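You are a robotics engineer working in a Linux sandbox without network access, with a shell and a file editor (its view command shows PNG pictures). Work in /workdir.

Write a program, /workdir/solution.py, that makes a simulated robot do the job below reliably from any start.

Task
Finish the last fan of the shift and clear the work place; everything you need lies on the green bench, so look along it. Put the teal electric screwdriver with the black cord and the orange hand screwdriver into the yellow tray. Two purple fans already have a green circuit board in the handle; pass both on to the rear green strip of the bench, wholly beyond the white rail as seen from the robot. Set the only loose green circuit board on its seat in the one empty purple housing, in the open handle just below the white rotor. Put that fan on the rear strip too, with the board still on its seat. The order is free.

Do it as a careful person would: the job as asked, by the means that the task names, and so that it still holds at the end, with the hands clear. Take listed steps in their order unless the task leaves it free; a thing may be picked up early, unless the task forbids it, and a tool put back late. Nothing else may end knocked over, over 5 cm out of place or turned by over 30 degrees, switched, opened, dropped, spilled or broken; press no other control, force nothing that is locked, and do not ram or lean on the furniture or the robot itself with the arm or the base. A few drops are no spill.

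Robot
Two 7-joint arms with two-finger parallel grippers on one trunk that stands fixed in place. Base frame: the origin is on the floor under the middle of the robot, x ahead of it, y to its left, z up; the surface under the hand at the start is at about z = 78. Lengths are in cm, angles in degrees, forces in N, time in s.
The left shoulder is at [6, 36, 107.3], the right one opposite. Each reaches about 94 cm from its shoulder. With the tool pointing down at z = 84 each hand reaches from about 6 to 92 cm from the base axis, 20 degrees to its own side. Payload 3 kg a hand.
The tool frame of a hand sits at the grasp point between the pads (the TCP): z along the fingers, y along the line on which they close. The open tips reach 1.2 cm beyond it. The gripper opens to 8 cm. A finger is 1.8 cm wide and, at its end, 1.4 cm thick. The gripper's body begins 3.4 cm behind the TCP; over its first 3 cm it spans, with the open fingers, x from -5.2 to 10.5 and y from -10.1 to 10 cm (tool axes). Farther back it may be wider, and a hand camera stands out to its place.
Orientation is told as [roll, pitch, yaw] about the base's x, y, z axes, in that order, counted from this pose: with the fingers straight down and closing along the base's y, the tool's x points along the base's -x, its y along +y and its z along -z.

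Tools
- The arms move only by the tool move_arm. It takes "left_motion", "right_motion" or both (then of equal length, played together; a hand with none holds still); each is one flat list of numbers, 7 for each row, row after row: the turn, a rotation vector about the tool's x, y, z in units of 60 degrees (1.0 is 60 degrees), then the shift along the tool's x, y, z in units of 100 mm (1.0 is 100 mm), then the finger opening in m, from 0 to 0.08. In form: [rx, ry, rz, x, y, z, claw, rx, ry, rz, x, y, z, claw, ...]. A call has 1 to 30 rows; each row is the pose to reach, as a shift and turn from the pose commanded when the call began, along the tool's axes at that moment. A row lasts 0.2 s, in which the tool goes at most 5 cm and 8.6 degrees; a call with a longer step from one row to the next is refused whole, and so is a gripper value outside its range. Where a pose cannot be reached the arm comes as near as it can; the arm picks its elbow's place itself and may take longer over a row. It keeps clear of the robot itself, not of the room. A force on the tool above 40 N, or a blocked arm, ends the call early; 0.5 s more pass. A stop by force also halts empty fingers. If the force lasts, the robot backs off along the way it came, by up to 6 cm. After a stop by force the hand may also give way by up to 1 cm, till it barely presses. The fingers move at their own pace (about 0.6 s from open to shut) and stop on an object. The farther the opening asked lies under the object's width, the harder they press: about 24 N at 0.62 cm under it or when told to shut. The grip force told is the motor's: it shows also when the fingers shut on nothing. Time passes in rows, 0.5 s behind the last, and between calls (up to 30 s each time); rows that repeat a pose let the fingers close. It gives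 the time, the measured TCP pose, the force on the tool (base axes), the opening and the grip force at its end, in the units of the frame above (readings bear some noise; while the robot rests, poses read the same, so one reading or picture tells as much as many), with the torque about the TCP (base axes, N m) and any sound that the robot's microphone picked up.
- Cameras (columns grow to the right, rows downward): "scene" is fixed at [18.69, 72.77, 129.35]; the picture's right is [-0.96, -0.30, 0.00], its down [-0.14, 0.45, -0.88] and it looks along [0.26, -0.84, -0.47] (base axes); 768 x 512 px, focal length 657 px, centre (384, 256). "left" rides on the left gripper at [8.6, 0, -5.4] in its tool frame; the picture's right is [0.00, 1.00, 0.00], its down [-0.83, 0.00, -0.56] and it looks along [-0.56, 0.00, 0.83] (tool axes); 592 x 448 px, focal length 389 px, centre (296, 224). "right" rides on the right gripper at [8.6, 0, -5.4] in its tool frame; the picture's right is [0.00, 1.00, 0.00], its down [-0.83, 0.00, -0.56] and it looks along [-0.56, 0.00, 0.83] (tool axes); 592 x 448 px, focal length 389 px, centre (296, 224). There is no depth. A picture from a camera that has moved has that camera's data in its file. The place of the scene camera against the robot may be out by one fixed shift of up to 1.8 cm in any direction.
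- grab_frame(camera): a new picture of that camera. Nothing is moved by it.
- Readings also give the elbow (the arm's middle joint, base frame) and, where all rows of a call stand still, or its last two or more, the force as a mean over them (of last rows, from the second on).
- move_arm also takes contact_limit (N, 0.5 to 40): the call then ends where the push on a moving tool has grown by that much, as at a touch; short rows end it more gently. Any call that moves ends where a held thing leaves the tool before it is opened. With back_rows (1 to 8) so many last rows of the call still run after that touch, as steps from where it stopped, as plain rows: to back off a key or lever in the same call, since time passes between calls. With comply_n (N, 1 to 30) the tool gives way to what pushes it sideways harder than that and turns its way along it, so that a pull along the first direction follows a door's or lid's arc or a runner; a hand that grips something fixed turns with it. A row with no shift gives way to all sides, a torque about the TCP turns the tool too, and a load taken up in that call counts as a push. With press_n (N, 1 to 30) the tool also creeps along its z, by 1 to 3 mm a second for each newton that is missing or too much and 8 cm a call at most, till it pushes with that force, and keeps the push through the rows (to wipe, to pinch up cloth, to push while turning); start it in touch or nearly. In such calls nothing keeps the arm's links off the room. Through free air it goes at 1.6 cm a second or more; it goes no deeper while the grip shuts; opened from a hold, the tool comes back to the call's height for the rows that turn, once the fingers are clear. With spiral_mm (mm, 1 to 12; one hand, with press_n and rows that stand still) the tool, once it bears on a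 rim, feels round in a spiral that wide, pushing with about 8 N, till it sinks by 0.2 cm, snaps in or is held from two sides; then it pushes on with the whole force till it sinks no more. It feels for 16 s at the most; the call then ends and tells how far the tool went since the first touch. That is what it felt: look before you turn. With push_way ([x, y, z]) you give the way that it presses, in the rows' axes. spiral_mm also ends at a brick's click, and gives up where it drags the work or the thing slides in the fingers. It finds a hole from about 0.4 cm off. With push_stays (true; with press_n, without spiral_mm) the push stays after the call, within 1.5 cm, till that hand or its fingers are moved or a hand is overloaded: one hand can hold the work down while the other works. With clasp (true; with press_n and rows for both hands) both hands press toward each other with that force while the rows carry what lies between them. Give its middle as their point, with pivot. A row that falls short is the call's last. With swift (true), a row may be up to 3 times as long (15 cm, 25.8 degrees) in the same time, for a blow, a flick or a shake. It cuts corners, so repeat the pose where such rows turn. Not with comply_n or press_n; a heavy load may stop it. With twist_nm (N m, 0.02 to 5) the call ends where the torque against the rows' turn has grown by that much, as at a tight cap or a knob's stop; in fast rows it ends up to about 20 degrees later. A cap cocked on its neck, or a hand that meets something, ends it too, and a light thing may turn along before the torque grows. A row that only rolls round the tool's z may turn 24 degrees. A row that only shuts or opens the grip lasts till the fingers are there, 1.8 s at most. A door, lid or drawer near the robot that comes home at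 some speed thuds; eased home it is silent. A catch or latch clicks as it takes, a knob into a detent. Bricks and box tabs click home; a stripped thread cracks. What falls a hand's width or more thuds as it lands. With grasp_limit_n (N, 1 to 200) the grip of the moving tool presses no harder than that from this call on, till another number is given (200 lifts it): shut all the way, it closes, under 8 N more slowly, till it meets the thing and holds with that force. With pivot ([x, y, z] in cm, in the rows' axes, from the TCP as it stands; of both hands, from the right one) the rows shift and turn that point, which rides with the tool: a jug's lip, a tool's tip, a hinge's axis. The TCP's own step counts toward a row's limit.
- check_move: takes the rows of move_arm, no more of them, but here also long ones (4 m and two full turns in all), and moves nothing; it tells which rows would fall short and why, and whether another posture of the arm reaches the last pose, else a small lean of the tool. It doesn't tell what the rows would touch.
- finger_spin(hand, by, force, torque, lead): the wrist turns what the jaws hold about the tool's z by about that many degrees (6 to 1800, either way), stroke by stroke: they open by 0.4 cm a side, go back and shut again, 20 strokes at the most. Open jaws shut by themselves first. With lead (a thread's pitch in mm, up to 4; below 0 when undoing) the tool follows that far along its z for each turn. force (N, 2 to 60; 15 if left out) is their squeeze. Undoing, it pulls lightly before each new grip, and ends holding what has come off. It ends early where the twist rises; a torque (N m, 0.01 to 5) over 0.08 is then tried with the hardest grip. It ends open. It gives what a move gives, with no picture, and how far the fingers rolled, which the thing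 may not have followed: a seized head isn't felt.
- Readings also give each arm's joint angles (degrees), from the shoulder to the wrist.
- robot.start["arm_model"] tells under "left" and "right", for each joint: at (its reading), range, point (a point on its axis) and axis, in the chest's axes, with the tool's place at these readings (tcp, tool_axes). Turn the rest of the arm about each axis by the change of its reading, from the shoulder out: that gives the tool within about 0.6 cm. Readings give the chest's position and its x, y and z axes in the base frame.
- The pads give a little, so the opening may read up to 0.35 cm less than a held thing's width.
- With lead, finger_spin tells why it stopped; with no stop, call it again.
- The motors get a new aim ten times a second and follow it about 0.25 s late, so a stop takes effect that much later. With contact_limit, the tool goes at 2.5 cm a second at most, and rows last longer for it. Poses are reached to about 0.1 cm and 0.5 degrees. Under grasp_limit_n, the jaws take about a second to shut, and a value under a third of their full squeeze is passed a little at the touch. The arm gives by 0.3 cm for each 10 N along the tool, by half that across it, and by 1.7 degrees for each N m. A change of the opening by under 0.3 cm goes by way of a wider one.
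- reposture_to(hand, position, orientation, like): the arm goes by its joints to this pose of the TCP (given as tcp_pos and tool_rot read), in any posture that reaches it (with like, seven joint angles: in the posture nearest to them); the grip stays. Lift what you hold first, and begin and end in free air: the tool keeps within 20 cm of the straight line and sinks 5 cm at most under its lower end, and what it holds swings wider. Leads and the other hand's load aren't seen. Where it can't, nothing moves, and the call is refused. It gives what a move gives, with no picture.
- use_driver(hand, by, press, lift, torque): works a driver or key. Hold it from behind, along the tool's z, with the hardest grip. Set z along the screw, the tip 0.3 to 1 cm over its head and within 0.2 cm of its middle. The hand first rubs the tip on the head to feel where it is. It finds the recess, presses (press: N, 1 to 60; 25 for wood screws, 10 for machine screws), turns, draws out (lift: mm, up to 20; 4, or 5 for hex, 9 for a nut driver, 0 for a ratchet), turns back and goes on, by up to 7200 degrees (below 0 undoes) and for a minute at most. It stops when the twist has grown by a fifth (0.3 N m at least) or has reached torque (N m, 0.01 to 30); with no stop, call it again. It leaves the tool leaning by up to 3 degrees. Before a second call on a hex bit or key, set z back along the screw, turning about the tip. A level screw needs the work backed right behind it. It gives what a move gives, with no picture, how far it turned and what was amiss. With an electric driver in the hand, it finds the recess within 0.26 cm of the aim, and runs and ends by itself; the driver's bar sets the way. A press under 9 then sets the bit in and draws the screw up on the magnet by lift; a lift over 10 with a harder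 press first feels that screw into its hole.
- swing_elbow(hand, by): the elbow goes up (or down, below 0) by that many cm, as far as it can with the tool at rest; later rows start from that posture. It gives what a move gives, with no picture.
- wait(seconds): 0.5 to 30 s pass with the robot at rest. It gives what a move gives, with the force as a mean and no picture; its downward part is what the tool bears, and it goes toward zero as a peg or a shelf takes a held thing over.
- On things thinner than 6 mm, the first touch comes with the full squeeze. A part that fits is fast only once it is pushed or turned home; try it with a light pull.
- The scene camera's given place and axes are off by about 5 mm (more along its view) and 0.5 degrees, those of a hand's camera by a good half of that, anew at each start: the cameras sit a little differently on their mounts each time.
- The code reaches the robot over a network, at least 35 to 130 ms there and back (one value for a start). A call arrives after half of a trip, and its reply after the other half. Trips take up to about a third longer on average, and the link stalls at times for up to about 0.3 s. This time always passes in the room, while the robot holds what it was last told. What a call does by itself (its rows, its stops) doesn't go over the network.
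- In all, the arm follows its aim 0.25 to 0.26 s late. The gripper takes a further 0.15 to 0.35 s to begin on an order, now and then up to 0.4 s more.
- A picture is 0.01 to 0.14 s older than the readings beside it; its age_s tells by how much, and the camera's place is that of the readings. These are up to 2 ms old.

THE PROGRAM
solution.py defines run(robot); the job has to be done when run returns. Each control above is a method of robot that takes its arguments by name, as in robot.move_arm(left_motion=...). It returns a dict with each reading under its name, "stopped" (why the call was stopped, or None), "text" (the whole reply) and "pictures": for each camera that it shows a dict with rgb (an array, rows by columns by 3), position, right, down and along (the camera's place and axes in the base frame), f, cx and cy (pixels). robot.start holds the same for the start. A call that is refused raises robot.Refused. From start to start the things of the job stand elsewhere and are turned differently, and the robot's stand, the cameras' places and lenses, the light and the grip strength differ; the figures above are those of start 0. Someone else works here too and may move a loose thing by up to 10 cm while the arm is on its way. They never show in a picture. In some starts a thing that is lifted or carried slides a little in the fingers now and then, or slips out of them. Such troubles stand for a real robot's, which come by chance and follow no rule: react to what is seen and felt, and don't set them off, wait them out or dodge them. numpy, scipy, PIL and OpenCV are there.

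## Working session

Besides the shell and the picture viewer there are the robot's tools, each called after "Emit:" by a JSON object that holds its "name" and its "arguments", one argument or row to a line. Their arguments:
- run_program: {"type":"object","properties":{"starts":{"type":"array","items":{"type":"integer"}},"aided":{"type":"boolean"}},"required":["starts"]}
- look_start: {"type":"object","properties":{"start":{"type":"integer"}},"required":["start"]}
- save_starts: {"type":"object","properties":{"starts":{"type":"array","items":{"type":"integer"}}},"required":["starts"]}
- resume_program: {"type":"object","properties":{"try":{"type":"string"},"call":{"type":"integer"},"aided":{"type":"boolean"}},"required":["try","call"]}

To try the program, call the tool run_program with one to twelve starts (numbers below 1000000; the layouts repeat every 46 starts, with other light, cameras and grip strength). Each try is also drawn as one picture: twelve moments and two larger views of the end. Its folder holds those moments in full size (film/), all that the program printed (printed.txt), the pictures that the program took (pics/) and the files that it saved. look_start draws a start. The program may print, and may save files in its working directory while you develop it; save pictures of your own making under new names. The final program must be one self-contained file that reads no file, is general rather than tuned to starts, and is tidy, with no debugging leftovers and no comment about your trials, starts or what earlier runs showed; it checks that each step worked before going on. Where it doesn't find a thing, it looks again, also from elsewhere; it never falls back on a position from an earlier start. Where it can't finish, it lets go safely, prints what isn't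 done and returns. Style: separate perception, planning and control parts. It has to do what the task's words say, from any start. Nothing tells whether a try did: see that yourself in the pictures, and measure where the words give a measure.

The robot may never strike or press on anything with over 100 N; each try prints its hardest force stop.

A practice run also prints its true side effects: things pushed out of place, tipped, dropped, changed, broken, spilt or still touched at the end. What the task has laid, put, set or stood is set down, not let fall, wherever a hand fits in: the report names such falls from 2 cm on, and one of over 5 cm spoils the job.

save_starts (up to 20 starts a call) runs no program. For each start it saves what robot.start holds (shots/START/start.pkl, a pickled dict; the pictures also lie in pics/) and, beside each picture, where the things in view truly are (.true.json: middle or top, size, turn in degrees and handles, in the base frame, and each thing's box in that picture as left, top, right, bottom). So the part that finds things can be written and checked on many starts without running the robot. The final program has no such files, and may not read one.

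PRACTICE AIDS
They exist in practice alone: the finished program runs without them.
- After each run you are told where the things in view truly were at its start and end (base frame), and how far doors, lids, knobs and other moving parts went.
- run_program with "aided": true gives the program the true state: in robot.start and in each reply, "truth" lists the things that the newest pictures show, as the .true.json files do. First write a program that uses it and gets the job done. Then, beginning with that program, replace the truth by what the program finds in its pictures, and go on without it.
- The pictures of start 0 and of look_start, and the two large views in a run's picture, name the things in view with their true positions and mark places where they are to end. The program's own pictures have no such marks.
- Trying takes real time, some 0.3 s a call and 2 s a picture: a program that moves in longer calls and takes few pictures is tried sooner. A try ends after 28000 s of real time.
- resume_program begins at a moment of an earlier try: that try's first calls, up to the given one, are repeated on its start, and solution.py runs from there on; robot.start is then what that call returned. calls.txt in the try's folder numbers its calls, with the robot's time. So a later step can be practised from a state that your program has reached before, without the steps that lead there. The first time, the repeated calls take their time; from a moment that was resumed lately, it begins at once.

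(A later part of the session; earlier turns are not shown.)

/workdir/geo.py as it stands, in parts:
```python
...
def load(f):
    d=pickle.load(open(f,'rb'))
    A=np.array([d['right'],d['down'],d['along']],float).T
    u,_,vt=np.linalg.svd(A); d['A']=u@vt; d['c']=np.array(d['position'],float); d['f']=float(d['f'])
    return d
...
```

View /workdir/v/a.png

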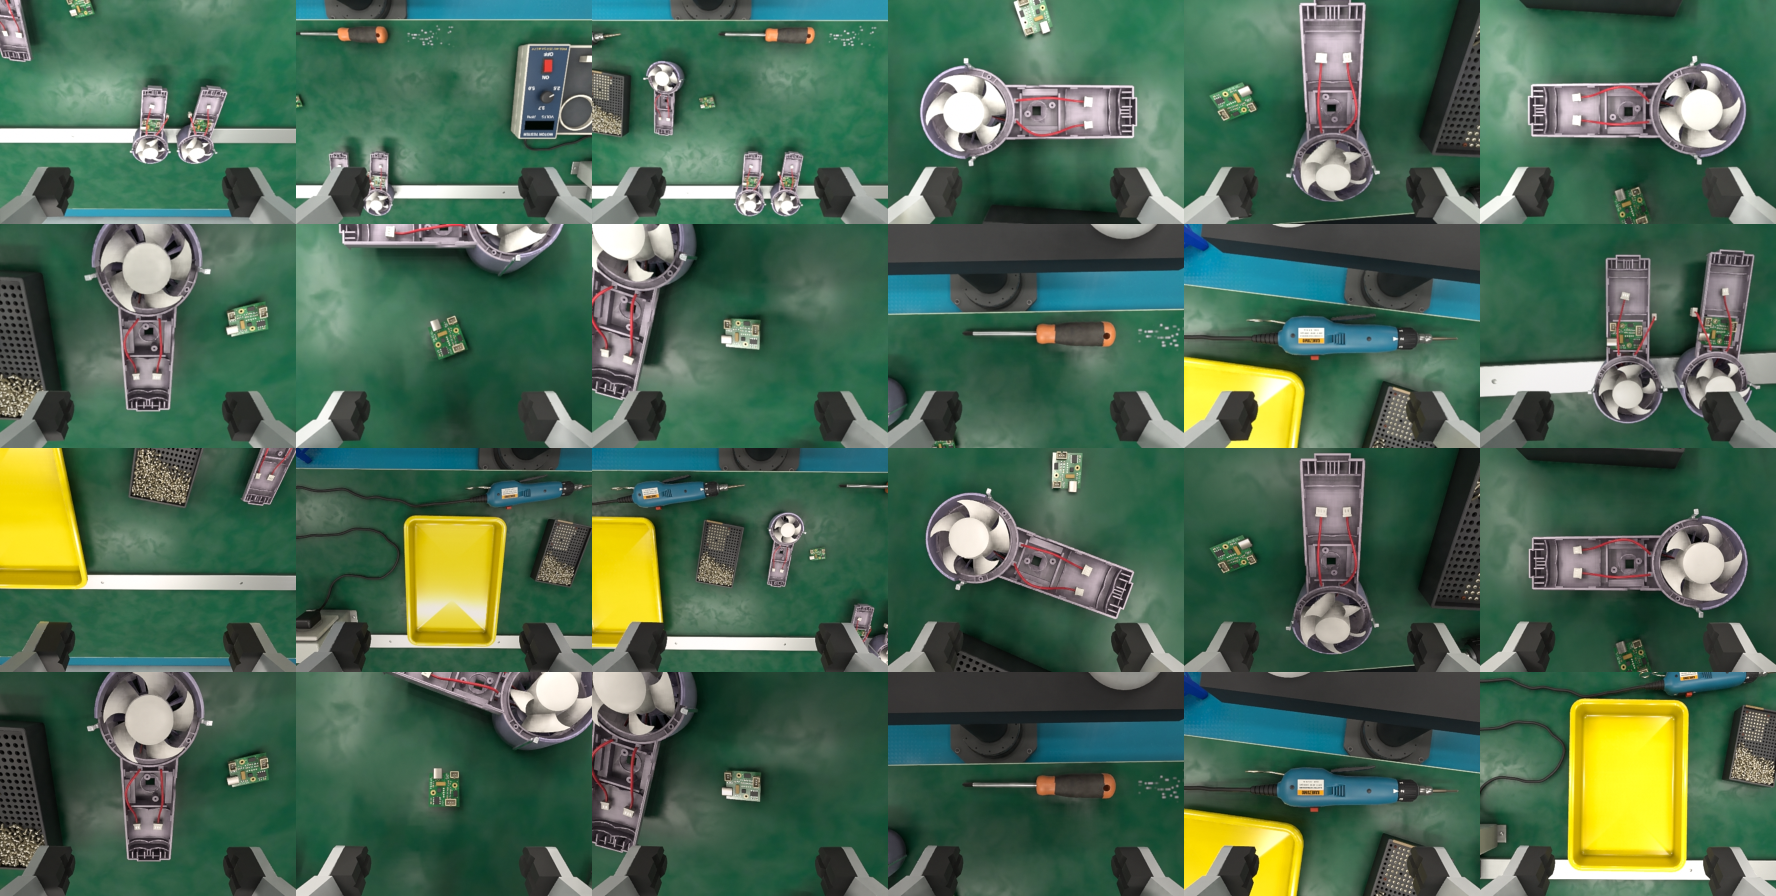

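Emit:
{"name": "run_program", "arguments": {
  "starts": [2,3,4,5,7,8,10,11,15,17],
  "aided": true
}}

```text
start 2: the program crashed; ended at 95 s after 53 calls; force stops 0; side effects: none; picture: runs/012_start2/film.png
truly, at the start (base frame, cm): electric screwdriver middle [34.8, -25.9, 79.9], turned 7.0 degrees; yellow tray middle [54.6, -41.8, 80.0], turned -10.0 degrees; hand screwdriver middle [55.1, 30.9, 79.5], turned 89.0 degrees; right finished fan housing middle [68.0, 18.7, 81.3], turned -93.0 degrees; rear bench strip top [89.0, 1.0, 78.0], turned -90.0 degrees; left finished fan housing middle [68.0, 28.0, 81.3], turned -96.0 degrees; circuit board middle [60.7, -1.1, 78.4], turned -145.0 degrees; current fan board seat top [47.3, 3.2, 80.8], turned 132.0 degrees; current fan housing middle [47.0, 2.5, 80.5], turned 132.0 degrees; screw middle [46.5, -17.0, 80.1], turned -32.0 degrees; screw middle [46.6, -16.4, 80.1], turned -70.0 degrees; screw middle [46.7, -15.8, 80.1], turned -48.0 degrees; screw middle [46.8, -15.2, 80.1], turned -28.0 degrees; screw middle [47.0, -14.6, 80.1], turned -29.0 degrees; screw middle [46.3, -14.5, 80.1], turned -57.0 degrees; screw middle [47.1, -14.0, 80.1], turned -23.0 degrees
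truly, at the end (base frame, cm): electric screwdriver middle [34.8, -25.9, 79.9], turned 7.0 degrees; yellow tray middle [54.6, -41.8, 80.0], turned -10.0 degrees; hand screwdriver middle [55.1, 30.9, 79.5], turned 89.0 degrees; right finished fan housing middle [68.0, 18.7, 81.3], turned -93.0 degrees; rear bench strip top [89.0, 1.0, 78.0], turned -90.0 degrees; left finished fan housing middle [68.0, 28.0, 81.3], turned -96.0 degrees; circuit board middle [60.7, -1.1, 78.4], turned -145.0 degrees; current fan board seat top [47.3, 3.2, 80.8], turned 132.0 degrees; current fan housing middle [47.0, 2.5, 80.5], turned 132.0 degrees; wide display plug middle [63.3, 18.7, 81.6], turned 57.0 degrees; display lead middle [66.3, 18.0, 82.4]; handle-side screw middle [66.3, 18.3, 81.8], turned -63.0 degrees; fitted circuit board middle [67.3, 18.5, 82.1], turned -93.0 degrees; wide display plug middle [49.9, 6.2, 80.8], turned -143.0 degrees; motor lead middle [67.2, 20.5, 82.6]; narrow motor plug middle [65.6, 21.5, 81.5], turned -93.0 degrees
truly, parts that move: torque ring turns from 0 (shut) to 180 (open) degrees: 45 at the start, 45 to 45 on the way, 45 at the end; direction switch slides from 0 (shut) to 14 (open) mm: 0 at the start, 0 to 0 on the way, 0 at the end; start lever turns from 0 (shut) to 8 (open) degrees: -0 at the start, -0 to -0 on the way, -0 at the end; current fan rotor turns from 0 (shut) to 360 (open) degrees: 0 at the start, 0 to 0 on the way, 0 at the end; screwdriver bit turns from 0 (shut) to 360 (open) degrees: -0 at the start, -0 to -0 on the way, -0 at the end; voltage knob turns from 0 (shut) to 240 (open) degrees: 0 at the start, 0 to 0 on the way, 0 at the end; tester switch turns from 0 (shut) to 24 (open) degrees: -0 at the start,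 -0 to -0 on the way, -0 at the end; right finished fan rotor turns from 0 (shut) to 360 (open) degrees: -0 at the start, -0 to -0 on the way, -0 at the end
Traceback (most recent call last):
  File "solution.py", line 268, in run
    looks(arm,'hand',o['centre'],[(26,o['yaw']+90,0)])
    ~~~~~^^^^^^^^^^^^^^^^^^^^^^^^^^^^^^^^^^^^^^^^^^^^^
  File "solution.py", line 260, in looks
    if k==0: arm.move(arm.aim.at_height(max(arm.aim.pos[2],94)),v.at_height(max(v.pos[2],94)))
             ~~~~~~~~^^^^^^^^^^^^^^^^^^^^^^^^^^^^^^^^^^^^^^^^^^^^^^^^^^^^^^^^^^^^^^^^^^^^^^^^^
  File "solution.py", line 222, in move
    stopped = self.play(poses[first:first + 22], **limits)
  File "solution.py", line 202, in play
    reply = self.read(self.robot.move_arm(**{f"{self.side}_motion": [float(v) for v in rows]}, **limits))
                      ~~~~~~~~~~~~~~~~~~~^^^^^^^^^^^^^^^^^^^^^^^^^^^^^^^^^^^^^^^^^^^^^^^^^^^^^^^^^^^^^^^
Refused: row 1 steps farther than a row can; nothing moved

start 3: the program ran to its end; ended at 102 s after 61 calls; force stops 0; side effects: none; picture: runs/012_start3/film.png
truly, at the start (base frame, cm): electric screwdriver middle [29.8, -25.9, 79.9], turned 7.0 degrees; yellow tray middle [51.9, -39.9, 80.0], turned 171.0 degrees; hand screwdriver middle [42.9, 17.9, 79.5], turned -84.0 degrees; right finished fan housing middle [63.0, 18.7, 81.3], turned -93.0 degrees; rear bench strip top [84.0, 1.0, 78.0], turned -90.0 degrees; left finished fan housing middle [63.0, 28.0, 81.3], turned -96.0 degrees; circuit board middle [53.5, 0.7, 78.4], turned 171.0 degrees; current fan board seat top [34.1, 1.1, 80.8], turned -91.0 degrees; current fan housing middle [34.8, 1.4, 80.5], turned -91.0 degrees; display lead middle [62.0, 26.3, 82.6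]; narrow motor plug middle [58.4, 28.6, 81.6], turned 4.0 degrees; motor lead middle [61.4, 28.7, 82.4]; motor lead middle [62.2, 20.5, 82.6]; wide display plug middle [58.3, 18.7, 81.6], turned 57.0 degrees; wide display plug middle [60.3, 25.7, 81.5], turned -96.0 degrees; display lead middle [61.3, 18.0, 82.4]
truly, at the end (base frame, cm): electric screwdriver middle [29.8, -25.9, 79.9], turned 7.0 degrees; yellow tray middle [51.9, -39.9, 80.0], turned 171.0 degrees; hand screwdriver middle [42.9, 17.9, 79.5], turned -84.0 degrees; right finished fan housing middle [63.0, 18.7, 81.3], turned -93.0 degrees; rear bench strip top [84.0, 1.0, 78.0], turned -90.0 degrees; left finished fan housing middle [63.0, 28.0, 81.3], turned -96.0 degrees; circuit board middle [53.5, 0.7, 78.4], turned 171.0 degrees; current fan board seat top [34.1, 1.1, 80.8], turned -91.0 degrees; current fan housing middle [34.8, 1.4, 80.5], turned -91.0 degrees; screwdriver plug middle [57.6, -71.0, 86.5], turned -90.0 degrees; screwdriver cord middle [38.6, -63.8, 78.6]
truly, parts that move: torque ring turns from 0 (shut) to 180 (open) degrees: 45 at the start, 45 to 45 on the way, 45 at the end; start lever turns from 0 (shut) to 8 (open) degrees: -0 at the start, -0 to -0 on the way, -0 at the end; current fan rotor turns from 0 (shut) to 360 (open) degrees: 0 at the start, 0 to 0 on the way, 0 at the end; screwdriver bit turns from 0 (shut) to 360 (open) degrees: -0 at the start, -0 to -0 on the way, -0 at the end; direction switch slides from 0 (shut) to 14 (open) mm: 0 at the start, 0 to 0 on the way, 0 at the end; voltage knob turns from 0 (shut) to 240 (open) degrees: 0 at the start, 0 to 0 on the way, 0 at the end; tester switch turns from 0 (shut) to 24 (open) degrees: -0 at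 the start, -0 to -0 on the way, -0 at the end; right finished fan rotor turns from 0 (shut) to 360 (open) degrees: -0 at the start, -0 to -0 on the way, -0 at the end

start 4: the program crashed; ended at 82 s after 46 calls; force stops 0; side effects: none; picture: runs/012_start4/film.png
truly, at the start (base frame, cm): electric screwdriver middle [34.7, -16.0, 79.9], turned 7.0 degrees; yellow tray middle [55.8, -29.7, 80.0], turned -91.0 degrees; hand screwdriver middle [43.9, 32.3, 79.5], turned -175.0 degrees; right finished fan housing middle [68.0, 28.7, 81.3], turned -93.0 degrees; rear bench strip top [89.0, 11.0, 78.0], turned -90.0 degrees; left finished fan housing middle [68.0, 38.0, 81.3], turned -96.0 degrees; circuit board middle [61.8, 8.0, 78.4], turned 147.0 degrees; current fan board seat top [45.9, 13.9, 80.8], turned -68.0 degrees; current fan housing middle [46.4, 14.4, 80.5], turned -68.0 degrees; current fan rotor middle [50.9, 16.2, 82.0], turned to 0.0 degrees (shut 0.0, open 360.0); motor lead middle [44.5, 15.1, 81.6]; display lead middle [45.3, 12.9, 81.6]; narrow motor plug middle [41.7, 13.7, 80.8], turned 46.0 degrees; wide display plug middle [42.4, 11.9, 80.8], turned 17.0 degrees; wide display plug middle [63.3, 28.7, 81.6], turned 57.0 degrees; display lead middle [66.3, 28.0, 82.4]
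truly, at the end (base frame, cm): electric screwdriver middle [34.7, -16.0, 79.9], turned 7.0 degrees; yellow tray middle [55.8, -29.7, 80.0], turned -91.0 degrees; hand screwdriver middle [43.9, 32.3, 79.5], turned -175.0 degrees; right finished fan housing middle [68.0, 28.7, 81.3], turned -93.0 degrees; rear bench strip top [89.0, 11.0, 78.0], turned -90.0 degrees; left finished fan housing middle [68.0, 38.0, 81.3], turned -96.0 degrees; circuit board middle [61.8, 8.0, 78.4], turned 147.0 degrees; current fan board seat top [45.9, 13.9, 80.8], turned -68.0 degrees; current fan housing middle [46.4, 14.4, 80.5], turned -68.0 degrees; current fan rotor middle [50.9, 16.2, 82.0], turned to 0.0 degrees (shut 0.0, open 360.0); display lead middle [45.3, 12.9, 81.6]; motor lead middle [44.5, 15.1, 81.6]; screw tray middle [48.2, -4.9, 79.5], turned -100.0 degrees; display lead middle [66.3, 28.0, 82.4]; handle-side screw middle [66.3, 28.3, 81.8], turned -63.0 degrees; wide display plug middle [63.3, 28.7, 81.6], turned 57.0 degrees
truly, parts that move: current fan rotor turns from 0 (shut) to 360 (open) degrees: 0 at the start, 0 to 0 on the way, 0 at the end; torque ring turns from 0 (shut) to 180 (open) degrees: 45 at the start, 45 to 45 on the way, 45 at the end; direction switch slides from 0 (shut) to 14 (open) mm: 0 at the start, 0 to 0 on the way, 0 at the end; start lever turns from 0 (shut) to 8 (open) degrees: -0 at the start, -0 to -0 on the way, -0 at the end; screwdriver bit turns from 0 (shut) to 360 (open) degrees: -0 at the start, -0 to -0 on the way, -0 at the end; voltage knob turns from 0 (shut) to 240 (open) degrees: 0 at the start, 0 to 0 on the way, 0 at the end; right finished fan rotor turns from 0 (shut) to 360 (open) degrees: -0 at the start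, -0 to -0 on the way, -0 at the end
Traceback (most recent call last):
  File "solution.py", line 266, in run
    looks(arm,'board',o['centre'],[(18,o['yaw']+180,0),(18,o['yaw']+90,20)])
    ~~~~~^^^^^^^^^^^^^^^^^^^^^^^^^^^^^^^^^^^^^^^^^^^^^^^^^^^^^^^^^^^^^^^^^^^
  File "solution.py", line 260, in looks
    if k==0: arm.move(arm.aim.at_height(max(arm.aim.pos[2],94)),v.at_height(max(v.pos[2],94)))
             ~~~~~~~~^^^^^^^^^^^^^^^^^^^^^^^^^^^^^^^^^^^^^^^^^^^^^^^^^^^^^^^^^^^^^^^^^^^^^^^^^
  File "solution.py", line 226, in move
    raise Trouble("fell short")
<run_path>.Trouble: fell short

start 5: the program ran to its end; ended at 115 s after 62 calls; force stops 0; side effects: none; picture: runs/012_start5/film.png
truly, at the start (base frame, cm): electric screwdriver middle [34.7, -21.0, 79.9], turned 7.0 degrees; yellow tray middle [58.8, -36.6, 80.1], turned 176.0 degrees; hand screwdriver middle [43.4, 21.9, 79.5], turned -8.0 degrees; right finished fan housing middle [68.0, 23.7, 81.3], turned -93.0 degrees; rear bench strip top [89.0, 6.0, 78.0], turned -90.0 degrees; left finished fan housing middle [68.0, 33.0, 81.3], turned -96.0 degrees; circuit board middle [60.0, -7.8, 78.4], turned -173.0 degrees; current fan board seat top [48.8, 7.6, 80.8], turned -135.0 degrees; current fan housing middle [49.5, 7.4, 80.5], turned -135.0 degrees; motor lead middle [67.2, 25.5, 82.6]; display lead middle [66.3, 23.0, 82.4]; display lead middle [67.0, 31.2, 82.6]; wide display plug middle [63.3, 23.7, 81.6], turned 57.0 degrees; fitted circuit board middle [67.3, 23.5, 82.1], turned -93.0 degrees; narrow motor plug middle [65.6, 26.5, 81.5], turned -93.0 degrees; motor lead middle [66.5, 33.7, 82.4]
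truly, at the end (base frame, cm): electric screwdriver middle [34.7, -21.0, 79.9], turned 7.0 degrees; yellow tray middle [58.8, -36.6, 80.1], turned 176.0 degrees; hand screwdriver middle [43.4, 21.9, 79.5], turned -8.0 degrees; right finished fan housing middle [68.0, 23.7, 81.3], turned -93.0 degrees; rear bench strip top [89.0, 6.0, 78.0], turned -90.0 degrees; left finished fan housing middle [68.0, 33.0, 81.3], turned -96.0 degrees; circuit board middle [60.0, -7.8, 78.4], turned -173.0 degrees; current fan board seat top [48.8, 7.6, 80.8], turned -135.0 degrees; current fan housing middle [49.5, 7.4, 80.5], turned -135.0 degrees; screwdriver plug middle [62.6, -66.0, 86.5], turned -90.0 degrees; screwdriver cord middle [43.7, -58.8, 78.6]; narrow motor plug middle [63.4, 33.6, 81.6], turned 4.0 degrees
truly, parts that move: current fan rotor turns from 0 (shut) to 360 (open) degrees: 0 at the start, 0 to 0 on the way, 0 at the end; start lever turns from 0 (shut) to 8 (open) degrees: -0 at the start, -0 to -0 on the way, -0 at the end; direction switch slides from 0 (shut) to 14 (open) mm: 0 at the start, 0 to 0 on the way, 0 at the end; torque ring turns from 0 (shut) to 180 (open) degrees: 45 at the start, 45 to 45 on the way, 45 at the end; screwdriver bit turns from 0 (shut) to 360 (open) degrees: -0 at the start, -0 to -0 on the way, -0 at the end; voltage knob turns from 0 (shut) to 240 (open) degrees: 0 at the start, 0 to 0 on the way, 0 at the end; tester switch turns from 0 (shut) to 24 (open) degrees: -0 at the start, -0 to -0 on the way, -0 at the end; right finished fan rotor turns from 0 (shut) to 360 (open) degrees: -0 at the start, -0 to -0 on the way, -0 at the end

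start 7: the program ran to its end; ended at 120 s after 63 calls; force stops 0; side effects: none; picture: runs/012_start7/film.png
truly, at the start (base frame, cm): electric screwdriver middle [34.7, -21.0, 79.9], turned 7.0 degrees; yellow tray middle [55.8, -34.7, 80.0], turned -91.0 degrees; hand screwdriver middle [51.9, 35.0, 79.5], turned 96.0 degrees; right finished fan housing middle [68.0, 23.7, 81.3], turned -93.0 degrees; rear bench strip top [89.0, 6.0, 78.0], turned -90.0 degrees; left finished fan housing middle [68.0, 33.0, 81.3], turned -96.0 degrees; circuit board middle [61.9, -12.7, 78.4], turned 79.0 degrees; current fan board seat top [47.0, 11.4, 80.8], turned -124.0 degrees; current fan housing middle [47.8, 11.3, 80.5], turned -124.0 degrees; wide display plug middle [63.3, 23.7, 81.6], turned 57.0 degrees; display lead middle [66.3, 23.0, 82.4]; motor lead middle [67.2, 25.5, 82.6]; narrow motor plug middle [65.6, 26.5, 81.5], turned -93.0 degrees; fitted circuit board middle [67.3, 23.5, 82.1], turned -93.0 degrees; display lead middle [67.0, 31.2, 82.6]; narrow motor plug middle [63.4, 33.6, 81.6], turned 4.0 degrees
truly, at the end (base frame, cm): electric screwdriver middle [34.7, -21.0, 79.9], turned 7.0 degrees; yellow tray middle [55.8, -34.7, 80.0], turned -91.0 degrees; hand screwdriver middle [51.9, 35.0, 79.5], turned 96.0 degrees; right finished fan housing middle [68.0, 23.7, 81.3], turned -93.0 degrees; rear bench strip top [89.0, 6.0, 78.0], turned -90.0 degrees; left finished fan housing middle [68.0, 33.0, 81.3], turned -96.0 degrees; circuit board middle [61.9, -12.7, 78.4], turned 79.0 degrees; current fan board seat top [47.0, 11.4, 80.8], turned -124.0 degrees; current fan housing middle [47.8, 11.3, 80.5], turned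 -124.0 degrees; voltage knob middle [45.8, 69.7, 84.9], turned to 0.0 degrees (shut 0.0, open 240.0); screwdriver plug middle [62.6, -66.0, 86.5], turned -90.0 degrees; screwdriver cord middle [43.7, -58.8, 78.5]; motor tester middle [45.5, 75.5, 81.0], turned -90.0 degrees; tester cord middle [59.3, 80.3, 79.0]; narrow motor plug middle [63.4, 33.6, 81.6], turned 4.0 degrees; tester plug middle [62.6, 89.0, 86.5], turned -90.0 degrees
truly, parts that move: voltage knob turns from 0 (shut) to 240 (open) degrees: 0 at the start, 0 to 0 on the way, 0 at the end; current fan rotor turns from 0 (shut) to 360 (open) degrees: -0 at the start, -0 to -0 on the way, -0 at the end; torque ring turns from 0 (shut) to 180 (open) degrees: 45 at the start, 45 to 45 on the way, 45 at the end; start lever turns from 0 (shut) to 8 (open) degrees: -0 at the start, -0 to -0 on the way, -0 at the end; direction switch slides from 0 (shut) to 14 (open) mm: 0 at the start, 0 to 0 on the way, 0 at the end; screwdriver bit turns from 0 (shut) to 360 (open) degrees: -0 at the start, -0 to -0 on the way, -0 at the end; tester switch turns from 0 (shut) to 24 (open) degrees: -0 at the start, -0 to -0 on the way, -0 at the end; right finished fan rotor turns from 0 (shut) to 360 (open) degrees: -0 at the start, -0 to -0 on the way, -0 at the end

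start 8: the program ran to its end; ended at 112 s after 62 calls; force stops 0; side effects: none; picture: runs/012_start8/film.png
truly, at the start (base frame, cm): electric screwdriver middle [34.7, -16.0, 79.9], turned 7.0 degrees; yellow tray middle [55.8, -29.7, 80.0], turned -91.0 degrees; hand screwdriver middle [45.1, 31.7, 79.5], turned 3.0 degrees; right finished fan housing middle [68.0, 28.7, 81.3], turned -93.0 degrees; rear bench strip top [89.0, 11.0, 78.0], turned -90.0 degrees; left finished fan housing middle [68.0, 38.0, 81.3], turned -96.0 degrees; circuit board middle [61.9, 14.2, 78.4], turned 77.0 degrees; current fan board seat top [38.5, 11.1, 80.8], turned -35.0 degrees; current fan housing middle [38.6, 11.8, 80.5], turned -35.0 degrees; screw middle [46.5, -7.0, 80.1], turned -32.0 degrees; screw middle [46.6, -6.4, 80.1], turned -70.0 degrees; rusty screw middle [45.8, -7.5, 80.1], turned -68.0 degrees; screw middle [45.9, -6.9, 80.1], turned -40.0 degrees; screw middle [46.7, -5.8, 80.1], turned -48.0 degrees; screw middle [46.1, -5.7, 80.1], turned -54.0 degrees; screw middle [46.2, -5.1, 80.1], turned -4.0 degrees
truly, at the end (base frame, cm): electric screwdriver middle [34.7, -16.0, 79.9], turned 7.0 degrees; yellow tray middle [55.8, -29.7, 80.0], turned -91.0 degrees; hand screwdriver middle [45.1, 31.7, 79.5], turned 3.0 degrees; right finished fan housing middle [68.0, 28.7, 81.3], turned -93.0 degrees; rear bench strip top [89.0, 11.0, 78.0], turned -90.0 degrees; left finished fan housing middle [68.0, 38.0, 81.3], turned -96.0 degrees; circuit board middle [55.2, 20.0, 78.4], turned 21.0 degrees; current fan board seat top [38.5, 11.1, 80.8], turned -35.0 degrees; current fan housing middle [38.6, 11.8, 80.5], turned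 -35.0 degrees; screwdriver plug middle [62.6, -61.0, 86.5], turned -90.0 degrees; voltage knob middle [45.8, 74.7, 84.9], turned to 0.0 degrees (shut 0.0, open 240.0); screwdriver cord middle [43.7, -53.8, 78.5]; motor tester middle [45.5, 80.5, 81.0], turned -90.0 degrees; narrow motor plug middle [63.4, 38.6, 81.6], turned 4.0 degrees; motor lead middle [66.5, 38.7, 82.4]; handle-side screw middle [66.3, 37.6, 81.8], turned -66.0 degrees
truly, parts that move: voltage knob turns from 0 (shut) to 240 (open) degrees: 0 at the start, 0 to 0 on the way, 0 at the end; direction switch slides from 0 (shut) to 14 (open) mm: 0 at the start, 0 to 0 on the way, 0 at the end; torque ring turns from 0 (shut) to 180 (open) degrees: 45 at the start, 45 to 45 on the way, 45 at the end; start lever turns from 0 (shut) to 8 (open) degrees: -0 at the start, -0 to -0 on the way, -0 at the end; screwdriver bit turns from 0 (shut) to 360 (open) degrees: -0 at the start, -0 to -0 on the way, -0 at the end; current fan rotor turns from 0 (shut) to 360 (open) degrees: 0 at the start, 0 to 0 on the way, 0 at the end; right finished fan rotor turns from 0 (shut) to 360 (open) degrees: -0 at the start, -0 to -0 on the way, -0 at the end; left finished fan rotor turns from 0 (shut) to 360 (open) degrees: -0 at the start, -0 to -0 on the way, -0 at the end

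start 10: the program ran to its end; ended at 112 s after 64 calls; force stops 0; side effects: none; picture: runs/012_start10/film.png
truly, at the start (base frame, cm): electric screwdriver middle [24.7, -20.9, 79.9], turned 7.0 degrees; yellow tray middle [46.0, -38.1, 80.0], turned 178.0 degrees; hand screwdriver middle [37.8, 29.9, 79.5], turned -74.0 degrees; right finished fan housing middle [58.0, 23.7, 81.3], turned -93.0 degrees; rear bench strip top [79.0, 6.0, 78.0], turned -90.0 degrees; left finished fan housing middle [58.0, 33.0, 81.3], turned -96.0 degrees; circuit board middle [52.8, 10.7, 78.4], turned -113.0 degrees; current fan board seat top [26.6, 6.2, 80.8], turned 1.0 degrees; current fan housing middle [26.3, 6.8, 80.5], turned 1.0 degrees; display lead middle [57.0, 31.2, 82.6]; left finished fan rotor middle [62.8, 32.5, 82.8], turned to -0.0 degrees (shut 0.0, open 360.0); motor lead middle [57.2, 25.5, 82.6]; right finished fan rotor middle [62.8, 23.5, 82.8], turned to -0.0 degrees (shut 0.0, open 360.0); motor lead middle [56.5, 33.7, 82.4]; fitted circuit board middle [57.3, 32.8, 82.1], turned -96.0 degrees; display lead middle [56.3, 23.0, 82.4]
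truly, at the end (base frame, cm): electric screwdriver middle [24.7, -20.9, 79.9], turned 7.0 degrees; yellow tray middle [46.0, -38.1, 80.0], turned 178.0 degrees; hand screwdriver middle [37.8, 29.9, 79.5], turned -74.0 degrees; right finished fan housing middle [58.0, 23.7, 81.3], turned -93.0 degrees; rear bench strip top [79.0, 6.0, 78.0], turned -90.0 degrees; left finished fan housing middle [58.0, 33.0, 81.3], turned -96.0 degrees; circuit board middle [44.5, 14.5, 78.4], turned -42.0 degrees; current fan board seat top [26.6, 6.2, 80.8], turned 1.0 degrees; current fan housing middle [26.3, 6.8, 80.5], turned 1.0 degrees; screwdriver plug middle [52.6, -66.0, 86.5], turned -90.0 degrees; voltage knob middle [35.8, 69.7, 84.9], turned to 0.0 degrees (shut 0.0, open 240.0); tester switch middle [29.7, 69.7, 83.9], turned to -0.0 degrees (shut 0.0, open 24.0); screwdriver cord middle [33.7, -58.8, 78.6]; motor tester middle [35.5, 75.5, 81.0], turned -90.0 degrees; narrow motor plug middle [53.4, 33.6, 81.6], turned 4.0 degrees; tester cord middle [49.3, 80.3, 79.0]
truly, parts that move: left finished fan rotor turns from 0 (shut) to 360 (open) degrees: -0 at the start, -0 to -0 on the way, -0 at the end; right finished fan rotor turns from 0 (shut) to 360 (open) degrees: -0 at the start, -0 to -0 on the way, -0 at the end; voltage knob turns from 0 (shut) to 240 (open) degrees: 0 at the start, 0 to 0 on the way, 0 at the end; tester switch turns from 0 (shut) to 24 (open) degrees: -0 at the start, -0 to -0 on the way, -0 at the end; torque ring turns from 0 (shut) to 180 (open) degrees: 45 at the start, 45 to 45 on the way, 45 at the end; screwdriver bit turns from 0 (shut) to 360 (open) degrees: -0 at the start, -0 to -0 on the way, -0 at the end; direction switch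 slides from 0 (shut) to 14 (open) mm: 0 at the start, 0 to 0 on the way, 0 at the end; current fan rotor turns from 0 (shut) to 360 (open) degrees: 0 at the start, 0 to 0 on the way, 0 at the end

start 11: the program crashed; ended at 90 s after 52 calls; force stops 0; side effects: none; picture: runs/012_start11/film.png
truly, at the start (base frame, cm): electric screwdriver middle [24.8, -10.9, 79.9], turned 7.0 degrees; yellow tray middle [44.8, -23.0, 80.0], turned 179.0 degrees; hand screwdriver middle [35.1, 34.9, 79.5], turned 28.0 degrees; right finished fan housing middle [58.0, 33.7, 81.3], turned -93.0 degrees; rear bench strip top [79.0, 16.0, 78.0], turned -90.0 degrees; left finished fan housing middle [58.0, 43.0, 81.3], turned -96.0 degrees; circuit board middle [41.8, 22.4, 78.4], turned -97.0 degrees; current fan board seat top [32.1, 14.7, 80.8], turned -89.0 degrees; current fan housing middle [32.8, 15.0, 80.5], turned -89.0 degrees; narrow motor plug middle [53.4, 43.6, 81.6], turned 4.0 degrees; motor lead middle [56.5, 43.7, 82.4]; display lead middle [57.0, 41.2, 82.6]; fitted circuit board middle [57.3, 42.8, 82.1], turned -96.0 degrees; wide display plug middle [55.3, 40.6, 81.5], turned -96.0 degrees; screw tray middle [38.2, 0.1, 79.5], turned -100.0 degrees; current fan rotor middle [37.6, 15.1, 82.0], turned to 0.0 degrees (shut 0.0, open 360.0)
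truly, at the end (base frame, cm): electric screwdriver middle [24.8, -10.9, 79.9], turned 7.0 degrees; yellow tray middle [44.8, -23.0, 80.0], turned 179.0 degrees; hand screwdriver middle [35.1, 34.9, 79.5], turned 28.0 degrees; right finished fan housing middle [58.0, 33.7, 81.3], turned -93.0 degrees; rear bench strip top [79.0, 16.0, 78.0], turned -90.0 degrees; left finished fan housing middle [58.0, 43.0, 81.3], turned -96.0 degrees; circuit board middle [41.8, 22.4, 78.4], turned -97.0 degrees; current fan board seat top [32.1, 14.7, 80.8], turned -89.0 degrees; current fan housing middle [32.8, 15.0, 80.5], turned -89.0 degrees; current fan rotor middle [37.6, 15.1, 82.0], turned to 0.0 degrees (shut 0.0, open 360.0); motor lead middle [31.2, 16.4, 81.6]; wide display plug middle [53.3, 33.7, 81.6], turned 57.0 degrees; display lead middle [56.3, 33.0, 82.4]; handle-side screw middle [56.3, 33.3, 81.8], turned -63.0 degrees; narrow motor plug middle [55.6, 36.5, 81.5], turned -93.0 degrees; fitted circuit board middle [57.3, 33.5, 82.1], turned -93.0 degrees
truly, parts that move: current fan rotor turns from 0 (shut) to 360 (open) degrees: 0 at the start, 0 to 0 on the way, 0 at the end; voltage knob turns from 0 (shut) to 240 (open) degrees: 0 at the start, 0 to 0 on the way, 0 at the end; tester switch turns from 0 (shut) to 24 (open) degrees: -0 at the start, -0 to -0 on the way, -0 at the end; screwdriver bit turns from 0 (shut) to 360 (open) degrees: -0 at the start, -0 to -0 on the way, -0 at the end; right finished fan rotor turns from 0 (shut) to 360 (open) degrees: -0 at the start, -0 to -0 on the way, -0 at the end; direction switch slides from 0 (shut) to 14 (open) mm: 0 at the start, 0 to 0 on the way, 0 at the end; start lever turns from 0 (shut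) to 8 (open) degrees: -0 at the start, -0 to -0 on the way, -0 at the end; torque ring turns from 0 (shut) to 180 (open) degrees: 45 at the start, 45 to 45 on the way, 45 at the end
Traceback (most recent call last):
  File "solution.py", line 268, in run
    looks(arm,'hand',o['centre'],[(26,o['yaw']+90,0)])
    ~~~~~^^^^^^^^^^^^^^^^^^^^^^^^^^^^^^^^^^^^^^^^^^^^^
  File "solution.py", line 260, in looks
    if k==0: arm.move(arm.aim.at_height(max(arm.aim.pos[2],94)),v.at_height(max(v.pos[2],94)))
             ~~~~~~~~^^^^^^^^^^^^^^^^^^^^^^^^^^^^^^^^^^^^^^^^^^^^^^^^^^^^^^^^^^^^^^^^^^^^^^^^^
  File "solution.py", line 222, in move
    stopped = self.play(poses[first:first + 22], **limits)
  File "solution.py", line 202, in play
    reply = self.read(self.robot.move_arm(**{f"{self.side}_motion": [float(v) for v in rows]}, **limits))
                      ~~~~~~~~~~~~~~~~~~~^^^^^^^^^^^^^^^^^^^^^^^^^^^^^^^^^^^^^^^^^^^^^^^^^^^^^^^^^^^^^^^
Refused: row 1 steps farther than a row can; nothing moved

start 15: the program ran to its end; ended at 102 s after 60 calls; force stops 0; side effects: none; picture: runs/012_start15/film.png
truly, at the start (base frame, cm): electric screwdriver middle [24.7, -20.9, 79.9], turned 7.0 degrees; yellow tray middle [45.8, -34.7, 80.0], turned -91.0 degrees; hand screwdriver middle [43.8, 21.6, 79.5], turned -102.0 degrees; right finished fan housing middle [58.0, 23.7, 81.3], turned -93.0 degrees; rear bench strip top [79.0, 6.0, 78.0], turned -90.0 degrees; left finished fan housing middle [58.0, 33.0, 81.3], turned -96.0 degrees; circuit board middle [50.5, -12.8, 78.4], turned -1.0 degrees; current fan board seat top [38.7, 4.2, 80.8], turned -99.0 degrees; current fan housing middle [39.4, 4.4, 80.5], turned -99.0 degrees; right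 finished fan rotor middle [62.8, 23.5, 82.8], turned to -0.0 degrees (shut 0.0, open 360.0); motor lead middle [57.2, 25.5, 82.6]; left finished fan rotor middle [62.8, 32.5, 82.8], turned to -0.0 degrees (shut 0.0, open 360.0); display lead middle [57.0, 31.2, 82.6]; display lead middle [56.3, 23.0, 82.4]; rotor-side screw middle [58.3, 23.9, 81.8], turned -93.0 degrees; fitted circuit board middle [57.3, 23.5, 82.1], turned -93.0 degrees
truly, at the end (base frame, cm): electric screwdriver middle [24.7, -20.9, 79.9], turned 7.0 degrees; yellow tray middle [45.8, -34.7, 80.0], turned -91.0 degrees; hand screwdriver middle [43.8, 21.6, 79.5], turned -102.0 degrees; right finished fan housing middle [58.0, 23.7, 81.3], turned -93.0 degrees; rear bench strip top [79.0, 6.0, 78.0], turned -90.0 degrees; left finished fan housing middle [58.0, 33.0, 81.3], turned -96.0 degrees; circuit board middle [50.5, -12.8, 78.4], turned -1.0 degrees; current fan board seat top [38.7, 4.2, 80.8], turned -99.0 degrees; current fan housing middle [39.4, 4.4, 80.5], turned -99.0 degrees; screwdriver plug middle [52.6, -66.0, 86.5], turned -90.0 degrees; voltage knob middle [35.8, 69.7, 84.9], turned to 0.0 degrees (shut 0.0, open 240.0); tester switch middle [29.7, 69.7, 83.9], turned to -0.0 degrees (shut 0.0, open 24.0); screwdriver cord middle [33.7, -58.8, 78.5]; motor tester middle [35.5, 75.5, 81.0], turned -90.0 degrees; narrow motor plug middle [53.4, 33.6, 81.6], turned 4.0 degrees; tester cord middle [49.3, 80.3, 79.0]
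truly, parts that move: right finished fan rotor turns from 0 (shut) to 360 (open) degrees: -0 at the start, -0 to -0 on the way, -0 at the end; left finished fan rotor turns from 0 (shut) to 360 (open) degrees: -0 at the start, -0 to -0 on the way, -0 at the end; voltage knob turns from 0 (shut) to 240 (open) degrees: 0 at the start, 0 to 0 on the way, 0 at the end; tester switch turns from 0 (shut) to 24 (open) degrees: -0 at the start, -0 to -0 on the way, -0 at the end; current fan rotor turns from 0 (shut) to 360 (open) degrees: 0 at the start, 0 to 0 on the way, 0 at the end; torque ring turns from 0 (shut) to 180 (open) degrees: 45 at the start, 45 to 45 on the way, 45 at the end; screwdriver bit turns from 0 (shut) to 360 (open) degrees: -0 at the start, -0 to -0 on the way, -0 at the end; direction switch slides from 0 (shut) to 14 (open) mm: 0 at the start, 0 to 0 on the way, 0 at the end

start 17: the program crashed; ended at 90 s after 51 calls; force stops 0; side effects: none; picture: runs/012_start17/film.png
truly, at the start (base frame, cm): electric screwdriver middle [34.7, -26.0, 79.9], turned 7.0 degrees; yellow tray middle [55.8, -39.7, 80.0], turned -91.0 degrees; hand screwdriver middle [41.5, 14.3, 79.5], turned -46.0 degrees; right finished fan housing middle [68.0, 18.7, 81.3], turned -93.0 degrees; rear bench strip top [89.0, 1.0, 78.0], turned -90.0 degrees; left finished fan housing middle [68.0, 28.0, 81.3], turned -96.0 degrees; circuit board middle [62.8, 10.1, 78.4], turned 133.0 degrees; current fan board seat top [42.1, -0.3, 80.8], turned -89.0 degrees; current fan housing middle [42.8, 0.0, 80.5], turned -89.0 degrees; narrow motor plug middle [63.4, 28.6, 81.6], turned 4.0 degrees; wide display plug middle [63.3, 18.7, 81.6],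 turned 57.0 degrees; display lead middle [67.0, 26.2, 82.6]; motor lead middle [67.2, 20.5, 82.6]; wide display plug middle [65.3, 25.6, 81.5], turned -96.0 degrees; motor lead middle [66.5, 28.7, 82.4]; narrow motor plug middle [65.6, 21.5, 81.5], turned -93.0 degrees
truly, at the end (base frame, cm): electric screwdriver middle [34.7, -26.0, 79.9], turned 7.0 degrees; yellow tray middle [55.8, -39.7, 80.0], turned -91.0 degrees; hand screwdriver middle [41.5, 14.3, 79.5], turned -46.0 degrees; right finished fan housing middle [68.0, 18.7, 81.3], turned -93.0 degrees; rear bench strip top [89.0, 1.0, 78.0], turned -90.0 degrees; left finished fan housing middle [68.0, 28.0, 81.3], turned -96.0 degrees; circuit board middle [62.8, 10.1, 78.4], turned 133.0 degrees; current fan board seat top [42.1, -0.3, 80.8], turned -89.0 degrees; current fan housing middle [42.8, 0.0, 80.5], turned -89.0 degrees; display lead middle [66.3, 18.0, 82.4]; handle-side screw middle [66.3, 18.3, 81.8], turned -63.0 degrees; fitted circuit board middle [67.3, 18.5, 82.1], turned -93.0 degrees; wide display plug middle [63.3, 18.7, 81.6], turned 57.0 degrees; rotor-side screw middle [68.3, 18.9, 81.8], turned -93.0 degrees; motor lead middle [67.2, 20.5, 82.6]; right finished fan rotor middle [72.8, 18.5, 82.8], turned to -0.0 degrees (shut 0.0, open 360.0)
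truly, parts that move: voltage knob turns from 0 (shut) to 240 (open) degrees: 0 at the start, 0 to 0 on the way, 0 at the end; tester switch turns from 0 (shut) to 24 (open) degrees: -0 at the start, -0 to -0 on the way, -0 at the end; direction switch slides from 0 (shut) to 14 (open) mm: 0 at the start, 0 to 0 on the way, 0 at the end; current fan rotor turns from 0 (shut) to 360 (open) degrees: 0 at the start, 0 to 0 on the way, 0 at the end; start lever turns from 0 (shut) to 8 (open) degrees: -0 at the start, -0 to -0 on the way, -0 at the end; screwdriver bit turns from 0 (shut) to 360 (open) degrees: -0 at the start, -0 to -0 on the way, -0 at the end; right finished fan rotor turns from 0 (shut) to 360 (open) degrees: -0 at the start, -0 to -0 on the way, -0 at the end; left finished fan rotor turns from 0 (shut) to 360 (open) degrees: -0 at the start, -0 to -0 on the way, -0 at the end
Traceback (most recent call last):
  File "solution.py", line 266, in run
    looks(arm,'board',o['centre'],[(18,o['yaw']+180,0),(18,o['yaw']+90,20)])
    ~~~~~^^^^^^^^^^^^^^^^^^^^^^^^^^^^^^^^^^^^^^^^^^^^^^^^^^^^^^^^^^^^^^^^^^^
  File "solution.py", line 261, in looks
    arm.move(v); snap(arm,f'{name}_{arm.side[0]}{k}'); break
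    ~~~~~~~~^^^
  File "solution.py", line 222, in move
    stopped = self.play(poses[first:first + 22], **limits)
  File "solution.py", line 202, in play
    reply = self.read(self.robot.move_arm(**{f"{self.side}_motion": [float(v) for v in rows]}, **limits))
                      ~~~~~~~~~~~~~~~~~~~^^^^^^^^^^^^^^^^^^^^^^^^^^^^^^^^^^^^^^^^^^^^^^^^^^^^^^^^^^^^^^^
Refused: row 1 steps farther than a row can; nothing moved
```

```bash
cd /workdir; cat > dv.py <<'EOF'
import pickle, glob, numpy as np, cv2, re
def runs(lo=11,hi=21): return [d for d in sorted(glob.glob('runs/*')) if lo<=int(d[5:8])<=hi]
def ld(f): return pickle.load(open(f,'rb'))
def sheet(out,ims,cols,sc=1):
    ims=[i if i.ndim==3 else np.dstack([i]*3) for i in ims]
    ims=[cv2.resize(np.ascontiguousarray(i[:,:,::-1]).astype(np.uint8),None,fx=sc,fy=sc,interpolation=cv2.INTER_AREA if sc<1 else cv2.INTER_CUBIC) for i in ims]
    h=max(i.shape[0] for i in ims); w=max(i.shape[1] for i in ims)
    ims=[cv2.copyMakeBorder(i,0,h-i.shape[0]+2,0,w-i.shape[1]+2,cv2.BORDER_CONSTANT) for i in ims]
    while len(ims)%cols: ims.append(ims[0]*0)
    cv2.imwrite(out,np.vstack([np.hstack(ims[k:k+cols]) for k in range(0,len(ims),cols)]))
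EOF
python -c "
from dv import *
sheet('v/a.png',[ld(f'{d}/survey{y}.pkl')['rgb'] for d in runs() for y in (-10,16)],6,0.5)"
```

```text
(no output)
```

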